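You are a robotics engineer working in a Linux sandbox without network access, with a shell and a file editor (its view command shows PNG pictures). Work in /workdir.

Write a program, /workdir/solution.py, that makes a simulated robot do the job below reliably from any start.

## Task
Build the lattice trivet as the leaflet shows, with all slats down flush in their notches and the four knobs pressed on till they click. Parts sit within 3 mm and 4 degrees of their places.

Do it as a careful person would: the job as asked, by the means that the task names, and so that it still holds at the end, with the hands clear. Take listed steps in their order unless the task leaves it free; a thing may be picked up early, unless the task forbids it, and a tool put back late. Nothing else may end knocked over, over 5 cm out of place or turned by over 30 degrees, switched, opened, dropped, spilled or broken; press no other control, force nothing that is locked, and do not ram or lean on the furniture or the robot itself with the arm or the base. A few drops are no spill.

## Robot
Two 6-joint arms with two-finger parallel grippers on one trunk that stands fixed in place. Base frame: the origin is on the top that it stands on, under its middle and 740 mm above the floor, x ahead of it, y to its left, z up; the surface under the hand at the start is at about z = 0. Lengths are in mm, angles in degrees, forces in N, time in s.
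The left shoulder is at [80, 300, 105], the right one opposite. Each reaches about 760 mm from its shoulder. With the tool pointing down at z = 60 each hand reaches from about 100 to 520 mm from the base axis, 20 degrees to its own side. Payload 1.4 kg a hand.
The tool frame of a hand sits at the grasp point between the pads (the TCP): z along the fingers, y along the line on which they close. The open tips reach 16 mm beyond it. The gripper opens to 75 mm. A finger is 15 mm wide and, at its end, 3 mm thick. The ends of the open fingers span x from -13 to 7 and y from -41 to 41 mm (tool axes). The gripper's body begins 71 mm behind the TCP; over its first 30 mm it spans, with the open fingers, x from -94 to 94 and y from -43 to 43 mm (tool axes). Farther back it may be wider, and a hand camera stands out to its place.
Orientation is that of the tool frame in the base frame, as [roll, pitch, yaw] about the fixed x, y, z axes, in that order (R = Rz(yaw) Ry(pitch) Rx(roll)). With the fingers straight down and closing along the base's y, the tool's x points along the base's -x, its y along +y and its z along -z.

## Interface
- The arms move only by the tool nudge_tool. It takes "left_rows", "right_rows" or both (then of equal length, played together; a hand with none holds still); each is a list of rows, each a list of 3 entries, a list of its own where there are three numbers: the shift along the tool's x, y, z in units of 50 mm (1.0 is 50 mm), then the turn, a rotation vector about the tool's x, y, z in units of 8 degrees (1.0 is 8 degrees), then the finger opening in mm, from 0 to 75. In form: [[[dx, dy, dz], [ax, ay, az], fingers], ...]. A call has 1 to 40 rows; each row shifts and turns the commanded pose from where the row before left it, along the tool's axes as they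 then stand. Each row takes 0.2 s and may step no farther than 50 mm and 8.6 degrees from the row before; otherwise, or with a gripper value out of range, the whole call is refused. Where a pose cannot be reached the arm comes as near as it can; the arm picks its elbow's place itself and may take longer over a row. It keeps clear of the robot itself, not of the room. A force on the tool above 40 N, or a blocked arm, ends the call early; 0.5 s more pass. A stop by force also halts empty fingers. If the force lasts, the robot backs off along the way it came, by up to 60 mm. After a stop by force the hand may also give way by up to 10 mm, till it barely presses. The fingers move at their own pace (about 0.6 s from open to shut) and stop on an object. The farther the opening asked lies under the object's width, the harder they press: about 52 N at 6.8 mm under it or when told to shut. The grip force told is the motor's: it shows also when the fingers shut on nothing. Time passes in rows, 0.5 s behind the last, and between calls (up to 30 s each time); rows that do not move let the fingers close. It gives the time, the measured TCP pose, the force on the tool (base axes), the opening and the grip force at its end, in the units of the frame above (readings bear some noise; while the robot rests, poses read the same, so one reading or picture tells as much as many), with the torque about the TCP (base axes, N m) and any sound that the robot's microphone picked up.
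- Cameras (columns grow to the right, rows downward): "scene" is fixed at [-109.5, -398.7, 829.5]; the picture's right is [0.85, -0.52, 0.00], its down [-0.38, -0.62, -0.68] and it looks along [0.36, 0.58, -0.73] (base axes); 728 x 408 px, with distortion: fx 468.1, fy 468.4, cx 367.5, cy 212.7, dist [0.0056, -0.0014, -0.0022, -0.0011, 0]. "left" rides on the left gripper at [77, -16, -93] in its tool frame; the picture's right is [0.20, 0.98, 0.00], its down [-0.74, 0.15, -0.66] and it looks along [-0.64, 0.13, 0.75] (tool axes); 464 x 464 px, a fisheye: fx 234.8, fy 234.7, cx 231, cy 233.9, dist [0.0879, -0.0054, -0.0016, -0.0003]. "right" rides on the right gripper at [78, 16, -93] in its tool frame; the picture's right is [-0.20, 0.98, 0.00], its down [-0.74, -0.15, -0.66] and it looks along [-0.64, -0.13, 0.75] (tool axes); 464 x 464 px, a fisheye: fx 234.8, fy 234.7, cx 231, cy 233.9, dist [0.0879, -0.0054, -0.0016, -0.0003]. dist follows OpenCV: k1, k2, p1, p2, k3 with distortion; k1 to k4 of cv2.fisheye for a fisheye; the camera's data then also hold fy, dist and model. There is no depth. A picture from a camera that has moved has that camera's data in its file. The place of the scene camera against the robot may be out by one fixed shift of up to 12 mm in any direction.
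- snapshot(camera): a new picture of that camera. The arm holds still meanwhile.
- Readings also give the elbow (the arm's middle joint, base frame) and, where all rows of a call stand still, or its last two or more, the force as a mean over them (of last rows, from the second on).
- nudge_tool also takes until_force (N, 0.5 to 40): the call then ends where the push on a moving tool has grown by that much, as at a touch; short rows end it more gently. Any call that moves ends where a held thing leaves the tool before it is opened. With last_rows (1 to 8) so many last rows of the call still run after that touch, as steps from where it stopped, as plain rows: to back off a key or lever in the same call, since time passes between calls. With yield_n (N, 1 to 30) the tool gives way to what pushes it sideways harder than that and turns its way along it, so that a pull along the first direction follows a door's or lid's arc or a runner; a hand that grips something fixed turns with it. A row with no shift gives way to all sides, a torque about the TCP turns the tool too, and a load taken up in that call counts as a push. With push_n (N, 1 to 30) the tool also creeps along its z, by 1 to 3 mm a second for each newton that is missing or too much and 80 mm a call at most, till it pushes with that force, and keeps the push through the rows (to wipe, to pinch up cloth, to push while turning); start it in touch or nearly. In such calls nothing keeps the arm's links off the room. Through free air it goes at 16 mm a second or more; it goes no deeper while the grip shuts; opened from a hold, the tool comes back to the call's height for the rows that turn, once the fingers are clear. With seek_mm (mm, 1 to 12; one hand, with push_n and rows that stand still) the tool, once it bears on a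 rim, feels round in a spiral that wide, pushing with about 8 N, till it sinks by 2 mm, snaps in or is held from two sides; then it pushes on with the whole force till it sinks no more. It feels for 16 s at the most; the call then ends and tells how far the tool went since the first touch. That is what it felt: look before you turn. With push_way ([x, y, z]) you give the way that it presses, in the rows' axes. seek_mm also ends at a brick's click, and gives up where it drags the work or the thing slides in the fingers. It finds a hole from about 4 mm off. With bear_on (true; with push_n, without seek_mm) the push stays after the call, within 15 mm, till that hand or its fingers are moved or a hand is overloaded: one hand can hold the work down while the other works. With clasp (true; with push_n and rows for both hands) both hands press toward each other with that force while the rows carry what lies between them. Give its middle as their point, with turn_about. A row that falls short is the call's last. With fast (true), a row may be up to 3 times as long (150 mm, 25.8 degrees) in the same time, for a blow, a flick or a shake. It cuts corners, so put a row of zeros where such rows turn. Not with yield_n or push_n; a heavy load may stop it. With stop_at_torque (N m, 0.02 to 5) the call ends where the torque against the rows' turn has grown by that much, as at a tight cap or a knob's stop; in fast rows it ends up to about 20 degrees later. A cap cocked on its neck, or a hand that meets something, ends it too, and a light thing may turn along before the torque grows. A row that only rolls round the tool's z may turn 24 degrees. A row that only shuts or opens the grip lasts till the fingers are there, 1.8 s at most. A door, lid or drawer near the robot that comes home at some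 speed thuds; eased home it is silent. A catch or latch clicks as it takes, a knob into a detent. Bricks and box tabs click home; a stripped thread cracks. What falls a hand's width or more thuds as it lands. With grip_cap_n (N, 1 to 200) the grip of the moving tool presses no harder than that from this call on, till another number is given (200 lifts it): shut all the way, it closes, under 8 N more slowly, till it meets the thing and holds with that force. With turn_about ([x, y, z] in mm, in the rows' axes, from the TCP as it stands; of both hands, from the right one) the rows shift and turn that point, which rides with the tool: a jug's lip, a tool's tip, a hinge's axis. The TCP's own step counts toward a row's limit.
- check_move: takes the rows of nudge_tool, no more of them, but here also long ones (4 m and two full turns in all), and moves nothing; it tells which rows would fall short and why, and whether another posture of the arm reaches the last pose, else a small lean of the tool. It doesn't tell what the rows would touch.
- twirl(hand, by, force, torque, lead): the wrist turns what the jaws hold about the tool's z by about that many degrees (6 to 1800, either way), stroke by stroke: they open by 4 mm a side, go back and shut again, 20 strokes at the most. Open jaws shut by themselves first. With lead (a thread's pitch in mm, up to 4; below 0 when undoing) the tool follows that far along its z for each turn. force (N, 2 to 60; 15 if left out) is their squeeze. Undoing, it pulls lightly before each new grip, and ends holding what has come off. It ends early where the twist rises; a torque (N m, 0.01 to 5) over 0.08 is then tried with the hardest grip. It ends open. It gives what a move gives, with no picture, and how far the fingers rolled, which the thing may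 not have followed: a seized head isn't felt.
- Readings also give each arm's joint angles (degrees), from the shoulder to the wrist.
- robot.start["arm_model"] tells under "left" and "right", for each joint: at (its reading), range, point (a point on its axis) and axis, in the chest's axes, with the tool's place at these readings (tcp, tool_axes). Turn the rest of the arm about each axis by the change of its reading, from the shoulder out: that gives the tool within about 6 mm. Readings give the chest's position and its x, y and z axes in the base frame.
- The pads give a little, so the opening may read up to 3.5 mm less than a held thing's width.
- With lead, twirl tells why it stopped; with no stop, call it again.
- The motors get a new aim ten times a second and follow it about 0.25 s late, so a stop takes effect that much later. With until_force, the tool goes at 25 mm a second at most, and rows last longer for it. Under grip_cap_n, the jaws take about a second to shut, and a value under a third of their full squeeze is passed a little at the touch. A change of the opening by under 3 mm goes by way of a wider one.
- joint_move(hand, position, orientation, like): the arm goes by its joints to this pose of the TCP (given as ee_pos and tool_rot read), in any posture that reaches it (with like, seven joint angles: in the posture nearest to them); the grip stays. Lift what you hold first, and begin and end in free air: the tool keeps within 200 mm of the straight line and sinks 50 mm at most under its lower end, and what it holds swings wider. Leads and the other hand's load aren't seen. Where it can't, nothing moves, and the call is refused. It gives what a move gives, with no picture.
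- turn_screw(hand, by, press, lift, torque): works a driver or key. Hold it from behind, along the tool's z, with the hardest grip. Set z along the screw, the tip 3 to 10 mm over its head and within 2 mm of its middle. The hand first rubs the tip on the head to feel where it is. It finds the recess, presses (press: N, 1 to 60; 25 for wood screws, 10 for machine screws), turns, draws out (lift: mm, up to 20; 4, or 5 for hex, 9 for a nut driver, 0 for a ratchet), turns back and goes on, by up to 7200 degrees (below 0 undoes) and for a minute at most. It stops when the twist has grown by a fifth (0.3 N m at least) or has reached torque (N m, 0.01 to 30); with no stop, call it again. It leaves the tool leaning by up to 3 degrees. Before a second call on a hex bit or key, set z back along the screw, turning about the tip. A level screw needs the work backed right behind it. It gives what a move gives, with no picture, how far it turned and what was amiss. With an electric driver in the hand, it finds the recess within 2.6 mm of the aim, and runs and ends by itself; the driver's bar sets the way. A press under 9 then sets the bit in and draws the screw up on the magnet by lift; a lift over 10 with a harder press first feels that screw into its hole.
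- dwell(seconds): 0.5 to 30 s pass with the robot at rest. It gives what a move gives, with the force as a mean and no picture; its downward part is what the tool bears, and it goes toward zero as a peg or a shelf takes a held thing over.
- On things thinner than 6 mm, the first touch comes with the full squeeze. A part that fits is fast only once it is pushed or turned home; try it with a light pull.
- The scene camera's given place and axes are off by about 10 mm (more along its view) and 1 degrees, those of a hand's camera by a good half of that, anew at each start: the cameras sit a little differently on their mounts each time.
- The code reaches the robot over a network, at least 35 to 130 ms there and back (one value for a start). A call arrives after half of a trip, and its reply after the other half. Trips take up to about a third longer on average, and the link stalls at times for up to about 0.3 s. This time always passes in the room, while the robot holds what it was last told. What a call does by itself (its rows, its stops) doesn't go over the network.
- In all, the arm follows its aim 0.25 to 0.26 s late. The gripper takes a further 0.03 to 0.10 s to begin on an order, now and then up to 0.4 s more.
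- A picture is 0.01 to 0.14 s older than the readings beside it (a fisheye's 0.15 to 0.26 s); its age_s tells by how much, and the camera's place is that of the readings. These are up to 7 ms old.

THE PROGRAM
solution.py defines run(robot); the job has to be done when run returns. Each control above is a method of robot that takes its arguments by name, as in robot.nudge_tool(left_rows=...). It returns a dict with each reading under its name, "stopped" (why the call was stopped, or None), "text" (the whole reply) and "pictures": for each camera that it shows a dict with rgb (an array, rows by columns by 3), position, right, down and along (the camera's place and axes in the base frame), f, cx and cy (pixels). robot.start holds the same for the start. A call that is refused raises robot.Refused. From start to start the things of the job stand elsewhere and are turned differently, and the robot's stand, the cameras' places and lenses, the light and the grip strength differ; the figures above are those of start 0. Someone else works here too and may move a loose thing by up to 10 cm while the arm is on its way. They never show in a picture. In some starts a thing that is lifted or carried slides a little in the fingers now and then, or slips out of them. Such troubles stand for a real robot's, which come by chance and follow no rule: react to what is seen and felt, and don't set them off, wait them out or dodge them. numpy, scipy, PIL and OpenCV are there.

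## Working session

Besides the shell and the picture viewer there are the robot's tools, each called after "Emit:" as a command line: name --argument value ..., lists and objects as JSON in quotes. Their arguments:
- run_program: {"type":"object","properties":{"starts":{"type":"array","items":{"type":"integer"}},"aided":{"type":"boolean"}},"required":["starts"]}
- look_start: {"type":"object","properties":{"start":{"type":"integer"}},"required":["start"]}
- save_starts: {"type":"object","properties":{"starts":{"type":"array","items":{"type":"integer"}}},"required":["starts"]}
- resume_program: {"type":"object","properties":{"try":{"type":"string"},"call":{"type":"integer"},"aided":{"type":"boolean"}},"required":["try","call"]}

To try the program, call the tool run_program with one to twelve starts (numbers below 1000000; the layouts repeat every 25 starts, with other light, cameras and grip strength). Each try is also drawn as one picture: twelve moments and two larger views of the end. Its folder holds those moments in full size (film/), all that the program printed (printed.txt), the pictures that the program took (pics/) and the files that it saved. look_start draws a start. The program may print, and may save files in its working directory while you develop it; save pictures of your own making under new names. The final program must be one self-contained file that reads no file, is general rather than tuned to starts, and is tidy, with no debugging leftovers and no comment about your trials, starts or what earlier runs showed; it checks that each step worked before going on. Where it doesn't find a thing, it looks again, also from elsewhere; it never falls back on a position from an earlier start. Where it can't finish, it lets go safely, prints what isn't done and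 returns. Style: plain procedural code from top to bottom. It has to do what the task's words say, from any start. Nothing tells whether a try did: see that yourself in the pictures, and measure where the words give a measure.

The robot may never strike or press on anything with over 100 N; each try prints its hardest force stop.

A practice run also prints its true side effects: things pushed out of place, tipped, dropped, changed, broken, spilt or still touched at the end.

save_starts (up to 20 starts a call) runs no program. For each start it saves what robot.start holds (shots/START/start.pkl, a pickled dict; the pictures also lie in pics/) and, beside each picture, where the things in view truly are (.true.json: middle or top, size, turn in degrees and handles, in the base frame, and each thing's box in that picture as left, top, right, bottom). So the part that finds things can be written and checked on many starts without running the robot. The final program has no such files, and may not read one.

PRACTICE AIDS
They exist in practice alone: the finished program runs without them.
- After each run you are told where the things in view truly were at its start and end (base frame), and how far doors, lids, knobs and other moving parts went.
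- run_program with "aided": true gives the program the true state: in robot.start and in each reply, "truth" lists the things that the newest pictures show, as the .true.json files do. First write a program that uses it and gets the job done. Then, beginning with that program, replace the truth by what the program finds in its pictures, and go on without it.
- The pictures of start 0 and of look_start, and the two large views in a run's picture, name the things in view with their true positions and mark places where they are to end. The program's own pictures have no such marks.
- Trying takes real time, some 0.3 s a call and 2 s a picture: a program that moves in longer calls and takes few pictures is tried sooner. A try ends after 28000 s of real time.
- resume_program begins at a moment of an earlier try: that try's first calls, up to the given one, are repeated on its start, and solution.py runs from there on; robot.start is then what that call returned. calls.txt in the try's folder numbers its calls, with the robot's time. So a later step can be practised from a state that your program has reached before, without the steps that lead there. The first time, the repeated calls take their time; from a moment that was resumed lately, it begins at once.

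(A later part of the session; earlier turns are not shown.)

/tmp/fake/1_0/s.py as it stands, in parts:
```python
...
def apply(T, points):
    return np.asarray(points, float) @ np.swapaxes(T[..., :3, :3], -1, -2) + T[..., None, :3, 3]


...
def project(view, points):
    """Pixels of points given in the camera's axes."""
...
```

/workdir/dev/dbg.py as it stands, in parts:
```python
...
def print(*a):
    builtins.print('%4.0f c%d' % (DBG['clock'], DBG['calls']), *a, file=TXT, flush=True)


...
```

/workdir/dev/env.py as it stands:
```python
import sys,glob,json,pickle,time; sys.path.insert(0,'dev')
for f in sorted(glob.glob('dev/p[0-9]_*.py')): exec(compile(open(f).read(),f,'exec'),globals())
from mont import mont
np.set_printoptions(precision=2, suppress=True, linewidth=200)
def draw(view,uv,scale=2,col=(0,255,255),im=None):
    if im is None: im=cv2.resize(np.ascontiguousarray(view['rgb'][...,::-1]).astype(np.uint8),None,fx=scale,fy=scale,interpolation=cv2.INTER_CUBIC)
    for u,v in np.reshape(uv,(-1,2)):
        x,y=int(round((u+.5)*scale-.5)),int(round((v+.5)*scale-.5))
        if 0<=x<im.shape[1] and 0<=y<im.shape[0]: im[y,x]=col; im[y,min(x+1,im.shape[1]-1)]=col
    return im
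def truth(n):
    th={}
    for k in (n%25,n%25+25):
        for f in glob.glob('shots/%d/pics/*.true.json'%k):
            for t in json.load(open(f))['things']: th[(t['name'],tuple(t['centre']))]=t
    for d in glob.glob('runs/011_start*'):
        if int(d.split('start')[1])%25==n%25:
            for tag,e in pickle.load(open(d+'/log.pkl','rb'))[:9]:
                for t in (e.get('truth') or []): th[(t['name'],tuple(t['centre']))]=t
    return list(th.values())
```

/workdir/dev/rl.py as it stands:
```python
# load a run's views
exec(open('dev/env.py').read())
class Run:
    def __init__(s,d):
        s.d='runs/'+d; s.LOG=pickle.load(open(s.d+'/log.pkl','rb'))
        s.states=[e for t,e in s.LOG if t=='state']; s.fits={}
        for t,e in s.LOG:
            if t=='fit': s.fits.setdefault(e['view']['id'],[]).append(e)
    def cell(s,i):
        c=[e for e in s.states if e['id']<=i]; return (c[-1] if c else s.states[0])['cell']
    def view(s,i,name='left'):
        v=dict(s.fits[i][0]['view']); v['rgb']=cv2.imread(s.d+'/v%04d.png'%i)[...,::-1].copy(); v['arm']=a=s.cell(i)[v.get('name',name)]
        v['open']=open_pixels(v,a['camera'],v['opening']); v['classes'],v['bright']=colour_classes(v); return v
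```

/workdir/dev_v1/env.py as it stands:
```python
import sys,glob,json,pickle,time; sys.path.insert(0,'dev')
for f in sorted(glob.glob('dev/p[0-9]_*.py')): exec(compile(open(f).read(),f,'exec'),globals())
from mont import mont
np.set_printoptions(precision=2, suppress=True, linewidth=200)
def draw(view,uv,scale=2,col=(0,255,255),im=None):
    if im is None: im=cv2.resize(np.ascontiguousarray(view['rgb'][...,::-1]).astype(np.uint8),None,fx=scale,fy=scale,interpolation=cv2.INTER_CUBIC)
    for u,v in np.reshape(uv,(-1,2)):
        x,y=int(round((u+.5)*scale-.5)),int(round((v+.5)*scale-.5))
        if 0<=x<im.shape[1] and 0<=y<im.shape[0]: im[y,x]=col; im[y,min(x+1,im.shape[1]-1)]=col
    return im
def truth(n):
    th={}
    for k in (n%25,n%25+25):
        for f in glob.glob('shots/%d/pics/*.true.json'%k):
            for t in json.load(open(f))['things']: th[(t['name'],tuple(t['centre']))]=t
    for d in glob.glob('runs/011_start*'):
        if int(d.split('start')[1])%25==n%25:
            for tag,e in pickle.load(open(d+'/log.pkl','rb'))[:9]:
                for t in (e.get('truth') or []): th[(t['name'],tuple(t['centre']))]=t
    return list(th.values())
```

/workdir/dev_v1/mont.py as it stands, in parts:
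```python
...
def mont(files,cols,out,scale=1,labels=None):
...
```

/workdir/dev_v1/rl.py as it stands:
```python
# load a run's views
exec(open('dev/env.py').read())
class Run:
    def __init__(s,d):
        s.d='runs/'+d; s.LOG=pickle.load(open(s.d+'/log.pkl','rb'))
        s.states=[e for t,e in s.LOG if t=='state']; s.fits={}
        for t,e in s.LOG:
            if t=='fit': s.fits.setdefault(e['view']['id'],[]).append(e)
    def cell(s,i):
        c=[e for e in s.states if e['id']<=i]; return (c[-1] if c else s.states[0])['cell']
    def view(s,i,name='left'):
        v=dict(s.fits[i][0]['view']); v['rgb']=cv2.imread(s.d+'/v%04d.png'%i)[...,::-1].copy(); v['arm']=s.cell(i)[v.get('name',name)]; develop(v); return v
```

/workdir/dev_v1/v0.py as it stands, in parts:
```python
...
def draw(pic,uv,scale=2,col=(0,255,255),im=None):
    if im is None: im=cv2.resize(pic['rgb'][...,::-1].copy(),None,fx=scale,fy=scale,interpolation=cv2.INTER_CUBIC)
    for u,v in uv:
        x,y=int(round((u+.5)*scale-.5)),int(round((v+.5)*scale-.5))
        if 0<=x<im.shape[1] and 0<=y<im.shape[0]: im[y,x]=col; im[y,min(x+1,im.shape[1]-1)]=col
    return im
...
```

```bash
cd /workdir
for d in runs/015_*; do echo "== $d $(tail -1 $d/log.txt)"; grep 'BUILT\|FAILED\| part: \|STOP\|TEXT\|PUT\|KNOWN' $d/log.txt | sed 's/KNOWN \(left\|right\).*/SURVEY \1/' | awk '{$2="";print}' | cut -c1-70 | tr '\n' ';' | sed 's/  */ /g; s/BUILT //g' | cut -c1-900; echo; done
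```

```text
== runs/015_start0  883 c439 END cpu 149
54 SURVEY left;143 long;204 long;258 long;318 long;359 pale;401 pale;451 pale;491 red;536 red;738 knob;797 knob;797 knob part: no knob part is in sight and within reach;839 knob part: the left camera does not show the frame;

== runs/015_start1  848 c453 END cpu 148
51 SURVEY left;104 long;174 long;221 long;272 PUT;315 long;356 pale;395 pale;431 pale;468 red;523 red;538 knob part: the fingers closed to 0.0 mm;572 knob part: the part is not in the fingers as it should be;585 PUT;629 FAILED knob;694 knob;720 knob part: the right camera does not show the frame;765 SURVEY left;788 knob part: the fingers closed to 0.0 mm;801 STOP stopped in row 16 (left hand): the force on the tool passed ;802 knob part: the move was stopped: stopped in row 16 (left hand): t;802 FAILED knob;812 STOP stopped in row 8 (left hand): the force on the tool passed i;812 knob part: the move was stopped: stopped in row 8 (left hand): th;824 STOP stopped in row 16 (left hand): the force on the tool passed ;825 knob part: the move was stopped: stopped in row 16 (left hand): t;837 STOP stopped in row 16 (left hand): the force on the tool passed ;838 knob part: the move was stopped: 

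== runs/015_start10  882 c449 END cpu 158
52 SURVEY left;128 long;180 long;224 long;272 long;310 pale;354 pale;378 SURVEY right;415 PUT;460 pale;503 red;538 PUT;586 red;601 knob part: the fingers closed to 0.0 mm;618 knob part: the fingers closed to 0.0 mm;647 knob part: the part is not in the fingers as it should be;647 FAILED knob;706 knob part: the fingers closed to 0.0 mm;776 FAILED knob;805 TEXT ["left hand out of reach, approached as far as the arm can: ;807 TEXT ["left hand out of reach, approached as far as the arm can: ;809 TEXT ["left hand out of reach, approached as far as the arm can: ;812 TEXT ["left hand out of reach, approached as far as the arm can: ;814 TEXT ["left hand out of reach, approached as far as the arm can: ;816 TEXT ["left hand out of reach, approached as far as the arm can: ;817 TEXT ["left hand out of reach, approached as far as the arm can: ;819 TEXT ["left hand out of reach, approached as far as t

== runs/015_start13  881 c473 END cpu 161
52 SURVEY left;108 TEXT ['heard: snap'];119 knob;154 PUT;238 PUT;274 STOP stopped in row 3 (left hand): it sank and bears again, or is;274 TEXT ['heard: snap', 'stopped in row 3 (left hand): it sank and b;280 knob;304 knob part: there is no free spot on the table;304 knob part: there is no free spot on the table;304 knob part: there is no free spot on the table;304 FAILED knob;304 knob part: there is no free way;304 knob part: there is no free spot on the table;304 knob part: there is no free spot on the table;304 FAILED knob;491 FAILED long;536 long;583 long;683 long;730 pale;859 FAILED pale;

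== runs/015_start2  884 c485 END cpu 165
52 SURVEY left;77 long part: the long part has gone;178 long;222 long;268 PUT;311 long;415 long;449 pale;486 pale;526 pale;564 red;603 red;668 knob part: the knob does not go onto its pin;673 knob part: there is no free spot on the table;673 knob part: there is no free spot on the table;673 FAILED knob;732 knob part: there is no free way;786 STOP stopped in row 3 (left hand): it sank and bears again, or is;786 TEXT ['stopped in row 3 (left hand): it sank and bears again, or ;788 TEXT ['heard: snap'];792 knob;825 PUT;838 knob part: the fingers closed to 0.0 mm;856 knob part: the fingers closed to 0.1 mm;873 knob part: the fingers closed to 0.2 mm;873 FAILED knob;

== runs/015_start20  880 c427 END cpu 157
54 SURVEY left;107 TEXT ['heard: snap'];118 knob;157 PUT;173 knob part: the fingers closed to 0.1 mm;194 knob part: the fingers closed to 0.1 mm;210 knob part: the knob part has gone;210 FAILED knob;224 knob part: the fingers closed to 0.0 mm;335 PUT;350 knob part: the fingers closed to 0.0 mm;350 FAILED knob;350 knob part: there is no free way;477 PUT;493 knob part: the fingers closed to 0.0 mm;493 FAILED knob;493 long part: there is no free way;571 long;609 long;647 long;694 PUT;731 long;772 pale;808 pale;846 pale;

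== runs/015_start21  880 c456 END cpu 186
52 SURVEY left;119 long;199 long;266 long;317 PUT;334 STOP stopped in row 8 (left hand): the held thing left the tool; ;334 TEXT ['stopped in row 8 (left hand): the held thing left the tool;335 long part: the move was stopped: stopped in row 8 (left hand): th;360 long part: the part is not in the fingers as it should be;380 PUT;403 long part: the frame has been moved;403 FAILED long;473 pale part: the long slat does not go into its notches;490 PUT;508 pale part: what looked like a pale part is none;517 pale part: what looked like a pale part is none;517 FAILED pale;523 pale part: what looked like a pale part is none;527 pale part: no pale part is in sight and within reach;571 pale part: the left camera does not show the frame;571 FAILED pale;571 pale part: no pale part is in sight and within reach;616 SURVEY left;648 SURVEY right;648 pale part: no pale part is in sight and within reach;6

== runs/015_start23  882 c449 END cpu 160
53 SURVEY left;118 long;156 long;206 PUT;269 long;274 long part: what looked like a long part is none;293 long part: a pose is out of reach;293 long part: a pose is out of reach;293 FAILED long;293 pale part: there is no free way;293 pale part: a pose is out of reach;293 pale part: a pose is out of reach;293 FAILED pale;360 pale part: the long slat does not go into its notches;380 PUT;421 pale;457 pale;510 red;561 red;603 knob part: the part is not in the fingers as it should be;620 PUT;634 knob part: the fingers closed to 0.0 mm;653 knob part: the fingers closed to 0.0 mm;653 FAILED knob;653 knob part: there is no free way;673 knob part: the fingers closed to 0.0 mm;786 knob part: the knob does not go onto its pin;786 FAILED knob;

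== runs/015_start3  887 c467 END cpu 145
52 SURVEY left;102 TEXT ['heard: snap'];116 knob;163 STOP stopped in row 6 (left hand): the force on the tool passed i;164 knob part: the move was stopped: stopped in row 6 (left hand): th;166 knob part: there is no free spot on the table;166 knob part: there is no free spot on the table;166 FAILED knob;166 knob part: there is no free way;166 knob part: there is no free spot on the table;166 knob part: there is no free spot on the table;166 FAILED knob;240 knob part: the part is not in the fingers as it should be;254 PUT;319 knob part: the knob does not go onto its pin;319 FAILED knob;491 FAILED long;520 long;563 long;622 long;667 pale;802 FAILED pale;824 pale;859 red;

== runs/015_start5  882 c423 END cpu 144
53 SURVEY left;122 long;171 long;227 long;275 long;317 pale;366 pale;423 pale;469 red;493 SURVEY right;530 PUT;586 red;759 FAILED knob;843 knob part: no knob part is in sight and within reach;

== runs/015_start7  882 c481 END cpu 143
53 SURVEY left;257 FAILED knob;309 knob part: no knob part is in sight and within reach;355 knob part: the left camera does not show the frame;355 FAILED knob;355 knob part: there is no free way;355 knob part: there is no free way;355 knob part: there is no free way;355 FAILED knob;355 knob part: there is no free way;355 knob part: there is no free way;355 knob part: there is no free way;355 FAILED knob;425 long;650 FAILED long;796 FAILED long;826 long;864 pale;

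== runs/015_start8  898 c460 END cpu 163
52 SURVEY left;109 long;153 long;208 long;208 long part: no long part is in sight and within reach;252 SURVEY left;306 long;346 pale;395 pale;476 pale;540 red;563 red part: the right camera does not show the frame;612 SURVEY left;645 SURVEY right;688 PUT;734 red;748 knob part: the fingers closed to 0.0 mm;845 FAILED knob;
```

```bash
cd /workdir; f(){ awk -v a=$2 -v b=$3 '$1>=a && $1<=b' runs/015_start$1/log.txt | grep -v ' n[0-9][0-9][0-9][0-9] \|parts ' | cut -c1-${4:-135}; }; f 0 536 690 | head -120
```

```text
 536 c260    move 4 z69 miss [ 1.26  1.09  0.7   0.21 -0.4   0.01] F [1.9, -0.9, -0.5] w 28.1
 536 c261       fit v261 n345 hits 224 share 0.73 [ 0.35  0.19 -0.27 -0.06 -0.02 -0.02]
 536 c261       fit v261 n345 hits 225 share 0.73 [-0.32  0.18 -0.07 -0.05  0.18  0.08]
 536 c261       colour red 0.96 seen 0.96
 536 c261 PLACED red [ 0.35  0.19 -0.27 -0.06 -0.02 -0.02]
 536 c261 BUILT red
 536 c261 PLAN knob left (348,422,-12) x0/l10 cost 1 True cpu 0.2
 542 c263    move 14 z71 miss [ 0.19  0.48  1.18 -0.    0.    0.06] F [-0.5, -0.3, -0.9] w 38.1
 542 c264 PLAN knob left (345,422,-6) x0/l10 cost 1 True cpu 0.2
 542 c264       fit v264 n72 hits 50 share 0.69 [-0.69 -0.13  1.47  0.   -0.    0.  ]
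 542 c264       colour knob 0.88 seen 1.00
 545 c265    move 5 z35 miss [ 1.3  -0.22  1.44 -0.29  0.03  0.02] F [-0.8, -0.3, 0.0] w 38.1
 545 c266       fit v266 n72 hits 47 share 0.65 [-0.89 -0.32  2.15  0.   -0.    0.  ]
 545 c266       colour knob 0.87 seen 1.00
 548 c267    move 7 z11 miss [-0.24 -1.51  5.66 -0.27  0.12  0.02] F [0.8, -0.8, 3.8] w 38.3
 553 c269    move 9 z71 miss [ 0.53 -0.74 -0.79 -0.07  0.21 -0.02] F [-0.7, -1.4, -0.3] w 20.2
 553 c269 TAKEN knob 20.2 [-1.1   0.05  5.54 -0.28 -0.09 -0.03]
 558 c271    move 16 z77 miss [-0.56 -0.75  0.19  0.28 -0.08  0.15] F [-1.2, -1.2, -0.6] w 20.2
 559 c273       fit v273 n72 hits 23 share 0.61 [ 0.48  0.28  0.22 -0.    0.   -0.  ]
 559 c273       fit v273 n72 hits 23 share 0.57 [ 0.04  0.85  0.3  -0.    0.   -0.  ]
 559 c273   MISS [ 0.2   0.68 19.91 -1.07 -0.19  0.07] frame (243,225,85) load [-1.46 -0.2  26.73 -0.28 10.09 -0.  ]
 563 c274    move 7 z70 miss [ 1.63  0.25 -2.95 -0.26  0.14 -0.21] F [0.3, 0.4, -0.1] w 20.2
 563 c275       fit v275 n72 hits 26 share 0.68 [ 0.06  0.26  0.02 -0.    0.   -0.  ]
 563 c275       fit v275 n72 hits 24 share 0.62 [-0.33  0.71  0.22 -0.   -0.   -0.  ]
 563 c275   MISS [ 1.05 -1.03 10.06  0.18  0.32  0.01] frame (243,224,84) load [-1.52 -0.18 26.71 -0.28 10.09 -0.  ]
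 567 c276    move 7 z70 miss [-0.12  0.62 -1.07 -0.17  0.13 -0.16] F [-1.4, 0.0, -1.2] w 20.2
 567 c277       fit v277 n72 hits 27 share 0.71 [-0.01  0.26  0.03 -0.   -0.   -0.  ]
 567 c277       fit v277 n72 hits 25 share 0.62 [-0.4   0.76  0.19 -0.   -0.   -0.  ]
 567 c277   MISS [ 0.49  0.27 11.79  0.01  0.21 -0.18] frame (243,224,84) load [-1.51 -0.19 26.68 -0.28 10.09 -0.  ]
 571 c278    move 7 z57 miss [-1.28 -0.46 -1.41 -0.26  0.19 -0.19] F [-0.5, 0.1, 0.0] w 20.2
 571 c278   HEIGHT -1.4
 571 c279       fit v279 n72 hits 28 share 0.74 [-0.01  0.35 -0.01 -0.   -0.   -0.  ]
 571 c279       fit v279 n72 hits 27 share 0.71 [-0.28  0.55  0.3  -0.   -0.   -0.  ]
 571 c279   MISS [-1.44  1.27 -1.13  0.13  0.25 -0.14] frame (243,225,84) load [-1.5  -0.27 26.69 -0.28 10.09 -0.  ]
 575 c280    move 3 z49 miss [-0.63 -0.62  6.12 -0.09 -0.05 -0.11] F [-0.5, 0.8, 7.3] w 20.2
 575 c280   HEIGHT -1.9
 577 c281    move 3 z41 miss [-0.46 -0.62 13.63 -0.21 -0.12  0.01] F [-0.6, 0.5, 15.5] w 20.2
 577 c281   HEIGHT -2.4
 579 c282    move 3 z33 miss [-0.3  -1.95 21.07 -0.53 -0.1   0.03] F [0.4, 2.2, 22.0] w 20.2
 579 c282   HEIGHT -2.9
 581 c283    move 3 z25 miss [-3.5  -7.62 22.31 -2.26  0.31  0.07] F [-1.8, 4.1, 24.1] w 19.7
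 581 c283   HEIGHT -9.8
 584 c284    move 8 z46 miss [-3.62 -7.94  2.81 -2.21  0.19  0.28] F [-0.9, -1.7, 1.3] w 19.7
 584 c285       fit v285 n72 hits 19 share 0.53 [ 1.17 -0.13  1.73  0.    0.    0.  ]
 584 c285       fit v285 n72 hits 31 share 0.91 [-0.49  0.01  0.29 -0.   -0.    0.  ]
 584 c285   MISS [-12.57   0.5   -0.95  -0.55   2.46   0.24] frame (243,226,84) load [ 0.49  0.07 20.39 -0.28 10.09 -0.  ]
 589 c287    move 3 z70 miss [ 0.26 -1.25 -0.23 -0.33 -0.7   0.21] F [-0.8, -0.5, 0.0] w 38.0
 589 c288       fit v288 n72 hits 7 share 0.10 [-0.03  0.01 -0.53 -0.   -0.    0.  ]
 589 c288       fit v288 n72 hits 7 share 0.10 [-0.03  0.01 -0.53 -0.   -0.    0.  ]
 589 c288 PLACED knob None
 589 c288 PLAN knob left (358,475,84) x0/l10 cost 2 True cpu 0.1
 594 c290    move 11 z71 miss [-2.1   0.54  1.88  0.39 -0.35 -0.15] F [-2.0, -1.2, -0.6] w 38.0
 594 c291 PLAN knob left (358,472,84) x0/l10 cost 1 True cpu 0.1
 594 c291       fit v291 n72 hits 64 share 0.89 [-1.37 -0.41  2.68  0.   -0.    0.  ]
 594 c291       colour knob 0.76 seen 1.00
 598 c292    move 6 z30 miss [-2.06  0.14  0.03  0.16 -0.04 -0.09] F [-0.6, -0.2, 0.2] w 38.0
 598 c293       fit v293 n72 hits 45 share 0.62 [-2.55 -0.61  2.77  0.   -0.    0.  ]
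 598 c293       colour knob 0.72 seen 1.00
 601 c294    move 7 z8 miss [-1.89  0.47  7.49  0.08  0.07 -0.1 ] F [0.4, 1.8, 5.5] w 38.0
 606 c296    move 9 z71 miss [-2.12  0.74 -1.99 -0.09  0.41 -0.15] F [0.3, -0.4, -0.9] w 20.5
 606 c296 TAKEN knob 20.5 [-1.01 -0.01  7.43  0.09  0.07 -0.09]
 609 c298    move 11 z79 miss [ 0.04 -0.45 -0.59  0.03 -0.06  0.1 ] F [-0.1, -0.1, -0.3] w 20.5
 610 c300       fit v300 n72 hits 29 share 0.71 [-0.1   0.41  0.33 -0.   -0.   -0.  ]
 610 c300       fit v300 n72 hits 29 share 0.71 [-0.1   0.41  0.33 -0.   -0.   -0.  ]
 610 c300   MISS [ 0.1   1.43 19.66 -1.22 -0.12  0.23] frame (242,224,84) load [-0.53 -0.43 28.46  0.09  9.93 -0.1 ]
 614 c301    move 7 z71 miss [-0.3  -0.37 -1.3  -0.55  0.41 -0.09] F [1.9, 1.6, -1.0] w 20.5
 614 c302       fit v302 n72 hits 19 share 0.49 [-0.78 -0.21 -0.42  0.   -0.    0.  ]
 614 c302       fit v302 n72 hits 18 share 0.47 [-0.57  0.07  0.15 -0.   -0.    0.  ]
 614 c302   MISS [-1.89 -0.22 10.92  0.31  0.68 -0.14] frame (243,224,84) load [ 0.25  0.18 28.88  0.09  9.93 -0.1 ]
 618 c303    move 7 z72 miss [ 0.34  0.21 -3.03 -0.    0.3  -0.02] F [0.1, -0.4, 0.1] w 20.5
 618 c304       fit v304 n72 hits 22 share 0.55 [-0.15 -0.44 -0.49  0.   -0.    0.  ]
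 618 c304       fit v304 n72 hits 24 share 0.60 [ 0.45 -0.45 -0.08  0.    0.    0.  ]
 618 c304   MISS [ 0.72 -0.41  8.69  0.26  0.08 -0.08] frame (243,224,84) load [-0.2   0.42 30.46  0.09  9.93 -0.1 ]
 622 c305    move 7 z74 miss [-0.04  0.18 -0.02 -0.01  0.27  0.03] F [1.0, 1.3, 0.0] w 20.5
 622 c306       fit v306 n72 hits 24 share 0.60 [ 0.75  0.51  1.06 -0.    0.    0.  ]
 622 c306       fit v306 n72 hits 26 share 0.65 [-0.41  0.6   0.29 -0.   -0.   -0.  ]
 622 c306   MISS [ 1.24  1.19 13.12  0.19  0.08  0.15] frame (242,224,84) load [-1.29 -0.63 30.17  0.09  9.93 -0.1 ]
 626 c307    move 7 z73 miss [ 0.24  0.72 -3.05 -0.08  0.34  0.03] F [-0.8, -0.2, 0.2] w 20.5
 626 c308       fit v308 n72 hits 25 share 0.64 [-0.02  0.51  0.22 -0.   -0.   -0.  ]
 626 c308       fit v308 n72 hits 19 share 0.47 [ 0.21 -0.49 -0.15  0.    0.    0.  ]
 626 c308   MISS [ 0.55  0.08 10.32  0.29  0.22 -0.02] frame (243,224,84) load [-1.27 -0.53 29.94  0.09  9.93 -0.1 ]
 630 c309    move 7 z60 miss [-8.11 -9.75  6.79 -2.9   1.97  0.37] F [-0.3, -1.1, 5.3] w 20.5
 630 c309   HEIGHT 6.7
 630 c310       fit v310 n72 hits 26 share 0.65 [-0.07  0.64 -0.26 -0.   -0.   -0.  ]
 630 c310       fit v310 n72 hits 25 share 0.45 [ 0.   -0.19 -0.48  0.    0.   -0.  ]
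 630 c310   MISS [-15.89   5.35   7.06   1.1    3.83   0.07] frame (244,227,85) load [-1.2  -0.66 30.21  0.09  9.93 -0.1 ]
 634 c311    move 5 z75 miss [ 1.62  1.29  0.15  0.22 -0.22  0.04] F [0.8, 1.2, 0.5] w 20.5
 634 c312       fit v312 n72 hits 26 share 0.65 [-0.01  0.48  0.57 -0.   -0.    0.  ]
 634 c312       fit v312 n72 hits 26 share 0.65 [-0.01  0.48  0.57 -0.   -0.    0.  ]
 634 c312   MISS [ 4.02 -1.39 15.33 -0.13 -0.82  0.15] frame (243,225,84) load [-1.19 -0.5  29.64  0.09  9.93 -0.1 ]
 638 c313    move 7 z73 miss [ 0.92  1.25  0.51  0.22 -0.09  0.02] F [-1.1, 0.0, 0.1] w 20.5
 638 c314       fit v314 n72 hits 25 share 0.62 [-0.26  0.49  0.51 -0.   -0.    0.  ]
 638 c314       fit v314 n72 hits 25 share 0.62 [-0.26  0.49  0.51 -0.   -0.    0.  ]
 638 c314   MISS [ 1.53 -0.1  14.03 -0.09 -0.19  0.15] frame (243,224,84) load [-0.93 -0.51 29.14  0.09  9.93 -0.1 ]
 642 c315    move 7 z72 miss [-0.9  -0.68  0.03  0.04  0.11  0.01] F [0.1, -0.2, -0.5] w 20.5
 642 c316       fit v316 n72 hits 23 share 0.59 [-0.14  0.48  0.4  -0.   -0.   -0.  ]
 642 c316       fit v316 n72 hits 23 share 0.59 [-0.14  0.48  0.4  -0.   -0.   -0.  ]
 642 c316   MISS [-0.98  0.2  13.24  0.15  0.04 -0.01] frame (242,224,84) load [-0.79 -0.5  28.74  0.09  9.93 -0.1 ]
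 646 c317    move 7 z72 miss [-0.84  0.6  -0.06 -0.19  0.11  0.11] F [0.6, 1.8, 0.4] w 20.5
 646 c318       fit v318 n72 hits 29 share 0.71 [-0.12  0.46  0.09 -0.   -0.   -0.  ]
 646 c318       fit v318 n72 hits 29 share 0.71 [-0.12  0.46  0.09 -0.   -0.   -0.  ]
 646 c318   MISS [ 0.14  1.36 12.81 -0.05  0.12  0.1 ] frame (243,224,84) load [-0.67 -0.49 28.65  0.09  9.93 -0.1 ]
 650 c319    move 7 z72 miss [-0.51 -0.15  0.83  0.01  0.16  0.07] F [0.3, -0.4, 0.8] w 20.5
 650 c320       fit v320 n72 hits 27 share 0.68 [-0.05  0.41  0.17 -0.   -0.   -0.  ]
 650 c320       fit v320 n72 hits 27 share 0.68 [-0.05  0.41  0.17 -0.   -0.   -0.  ]
 650 c320   MISS [-0.88  0.   14.09  0.2   0.09 -0.07] frame (243,225,85) load [-0.61 -0.44 28.48  0.09  9.93 -0.1 ]
 655 c321    move 7 z59 miss [-0.17  0.52 -0.83  0.05  0.07  0.05] F [0.7, 0.8, 1.0] w 20.5
 655 c321   HEIGHT -0.8
 655 c322       fit v322 n72 hits 24 share 0.63 [-0.03  0.39  0.18 -0.   -0.   -0.  ]
 655 c322       fit v322 n72 hits 24 share 0.63 [-0.03  0.39  0.18 -0.   -0.   -0.  ]
 655 c322   MISS [ 0.28  0.47 -0.52  0.06 -0.01 -0.02] frame (243,225,85) load [-0.58 -0.42 28.29  0.09  9.93 -0.1 ]
 658 c323    move 3 z50 miss [-0.56 -0.02  4.2  -0.   -0.04  0.1 ] F [0.0, -0.1, 4.7] w 20.5
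 658 c323   HEIGHT -3.8
 660 c324    move 3 z42 miss [-0.19 -0.04 11.62 -0.03 -0.13  0.21] F [1.1, 1.4, 13.3] w 20.5
 660 c324   HEIGHT -4.4
 662 c325    move 3 z34 miss [-0.32 -0.88 19.14 -0.25 -0.16  0.13] F [1.2, 2.9, 20.6] w 20.5
 662 c325   HEIGHT -4.9
 664 c326    move 3 z26 miss [-2.3  -7.54 20.33 -2.4   0.29  0.39] F [0.9, 3.5, 20.5] w 20.4
 664 c326   HEIGHT -11.7
 667 c327    move 7 z46 miss [-2.53 -6.19  3.47 -1.91  0.22  0.37] F [-0.2, -0.5, -0.4] w 20.4
```

```bash
cd /workdir; cat > dev/zoom.py <<'EOF'
# zoom.py HALF SCALE RUN:id[:fit] ... crops round the fitted thing
exec(open('dev/rl.py').read())
h,sc=int(sys.argv[1]),int(sys.argv[2]); ims=[]; runs={}
for a in sys.argv[3:]:
    d,i,*k=a.split(':'); i=int(i); d=d if '_' in d else glob.glob('runs/0*_start'+d)[-1][5:] if '/' not in d else d; R=runs.setdefault(d,None) or Run(d); runs[d]=R
    es=[e for e in R.fits[i] if len(e['pts'])<100] or R.fits[i]; e=es[int(k[0]) if k else 0]
    rgb=cv2.imread(R.d+'/v%04d.png'%i)[...,::-1]; uv=project(e['view'],apply(e['T'],e['pts'].astype(float))); c=uv.mean(0).astype(int).clip(h,463-h)
    ims.append(draw({'rgb':rgb},uv,sc)[(c[1]-h)*sc:(c[1]+h)*sc,(c[0]-h)*sc:(c[0]+h)*sc])
mont(ims,max(1,1900//(2*h*sc)),'dev/a.png',1,[a.split('start')[-1] for a in sys.argv[3:]])
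EOF
python3 dev/zoom.py 47 5 015_start0:264 015_start0:266 015_start0:273 015_start0:277 015_start0:279 015_start0:285 015_start0:293 015_start0:322
```

```text
(no output)
```

View /workdir/dev/a.png

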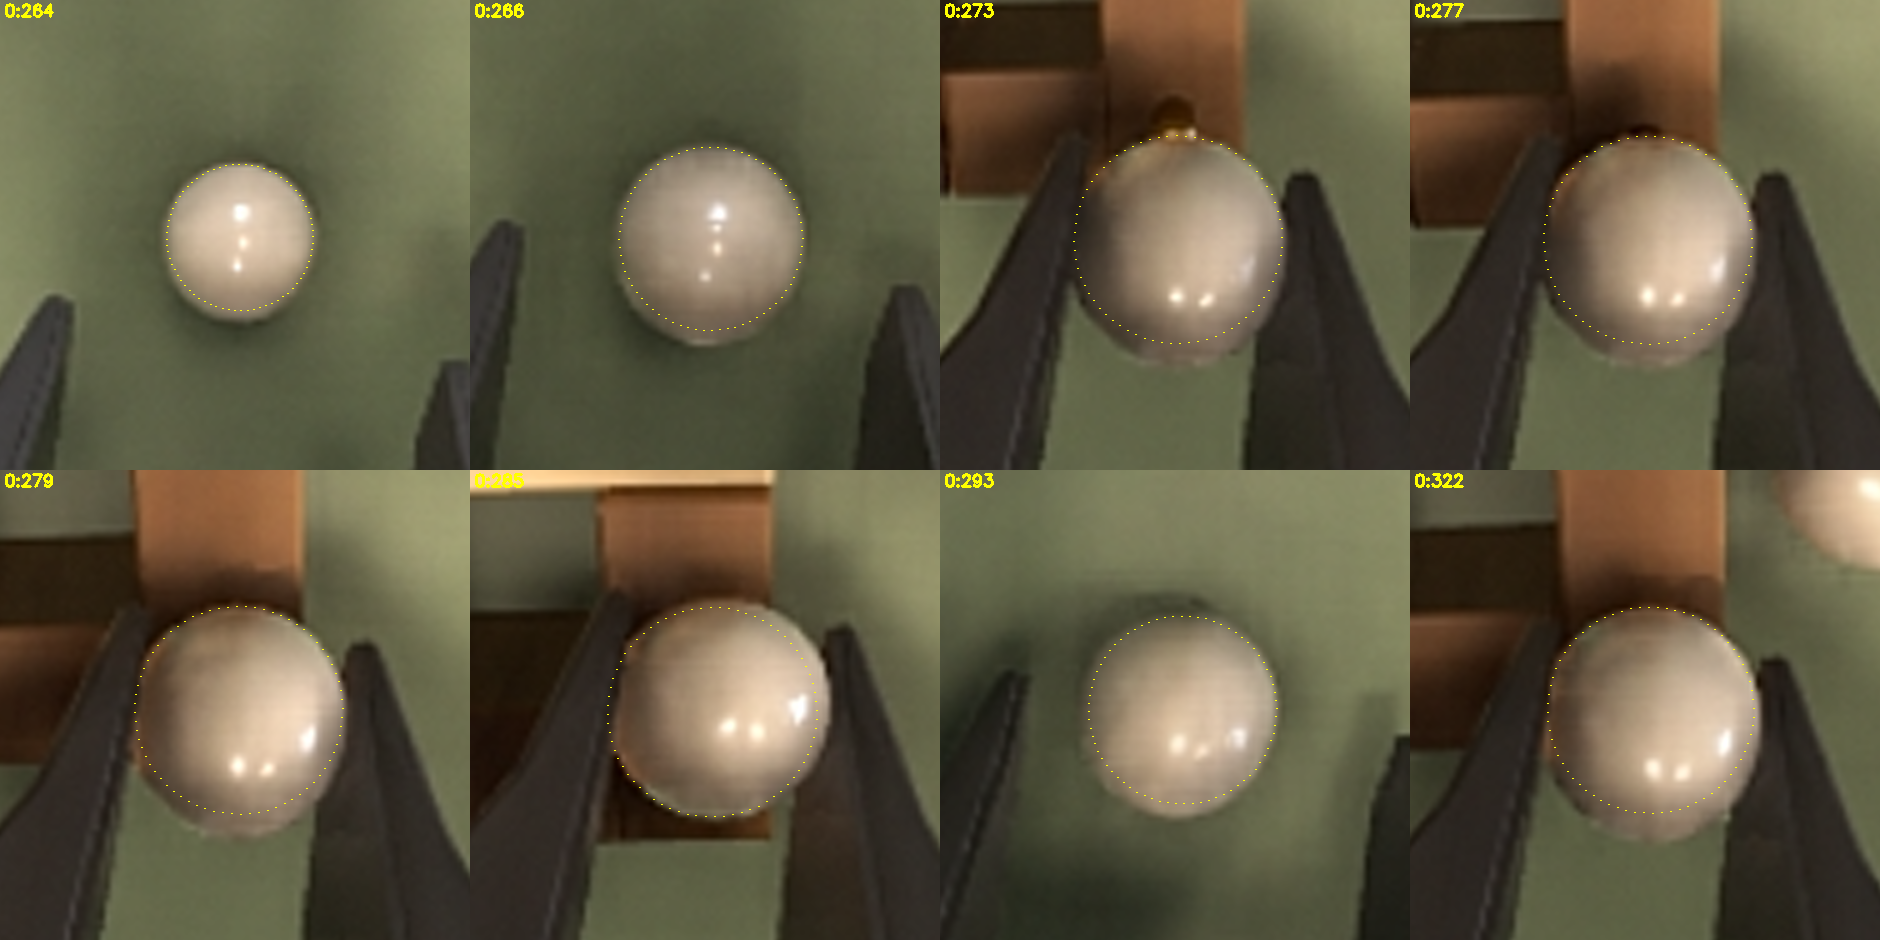

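```bash
cd /workdir; python3 - <<'EOF'
exec(open('dev/rl.py').read())
print([t for t in truth(0) if 'knob' in t['name']][:2])
for d in sorted(glob.glob('runs/015_start*')):
    R=Run(d[5:]); out=[]
    for i,es in R.fits.items():
        for e in es:
            if len(e['pts'])==72:
                eye=inv(e['T'])[:3,3]-[0,0,11]; el=np.degrees(np.arcsin(eye[2]/norm(eye)))
                if el<38: out.append('%d:%.0f/%.0f/%.1f'%(i,el,norm(eye),e['share']))
                break
    print(d,*out[:14])
EOF
```

```text
[{'name': 'corner knob', 'centre': [435.0, 531.0, 11.0], 'size': [22.0, 21.0, 22.0], 'yaw': 125.0, 'tilt': 0, 'foot_top_z': [0.0, 22.0]}, {'name': 'corner knob', 'centre': [434.0, 429.0, 11.0], 'size': [22.0, 21.0, 22.0], 'yaw': 57.0, 'tilt': 0, 'foot_top_z': [0.0, 22.0]}]
runs/015_start0
runs/015_start1
runs/015_start10
runs/015_start13 61:37/177/0.6 63:26/143/0.5 69:15/139/0.4 103:35/172/0.7 105:22/147/0.6 111:13/138/0.5 143:26/165/0.5 145:10/137/0.5 151:-0/136/0.4 163:-0/128/0.6 165:-0/124/0.6 167:-0/124/0.6 169:-0/125/0.7 172:0/125/0.4
runs/015_start2 341:36/131/0.6 343:37/124/1.0 345:37/124/0.9 347:37/123/0.9 349:36/124/0.9 351:37/124/0.9 353:37/124/0.9 359:36/124/0.5 361:36/125/0.6 363:36/125/0.8 368:36/125/0.7 372:36/126/0.7 374:36/126/0.7 376:36/126/0.8
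runs/015_start20 59:37/161/0.5 61:26/135/0.5 67:15/130/0.8 142:35/161/0.5 144:23/134/0.7 150:12/130/0.8 153:12/130/0.4 200:30/153/0.5 202:17/139/0.5 208:7/128/0.3 211:7/136/0.3
runs/015_start21 452:25/130/0.5 454:24/233/0.2
runs/015_start23 439:37/132/0.4 441:38/130/0.4 445:38/130/0.6 447:38/130/0.5
runs/015_start3
runs/015_start5
runs/015_start7
runs/015_start8
```

```bash
cd /workdir; python3 dev/zoom.py 34 7 015_start13:63 015_start13:105 015_start13:143 015_start13:145 015_start13:151 015_start13:163 015_start20:144 015_start20:202
```

```text
(no output)
```

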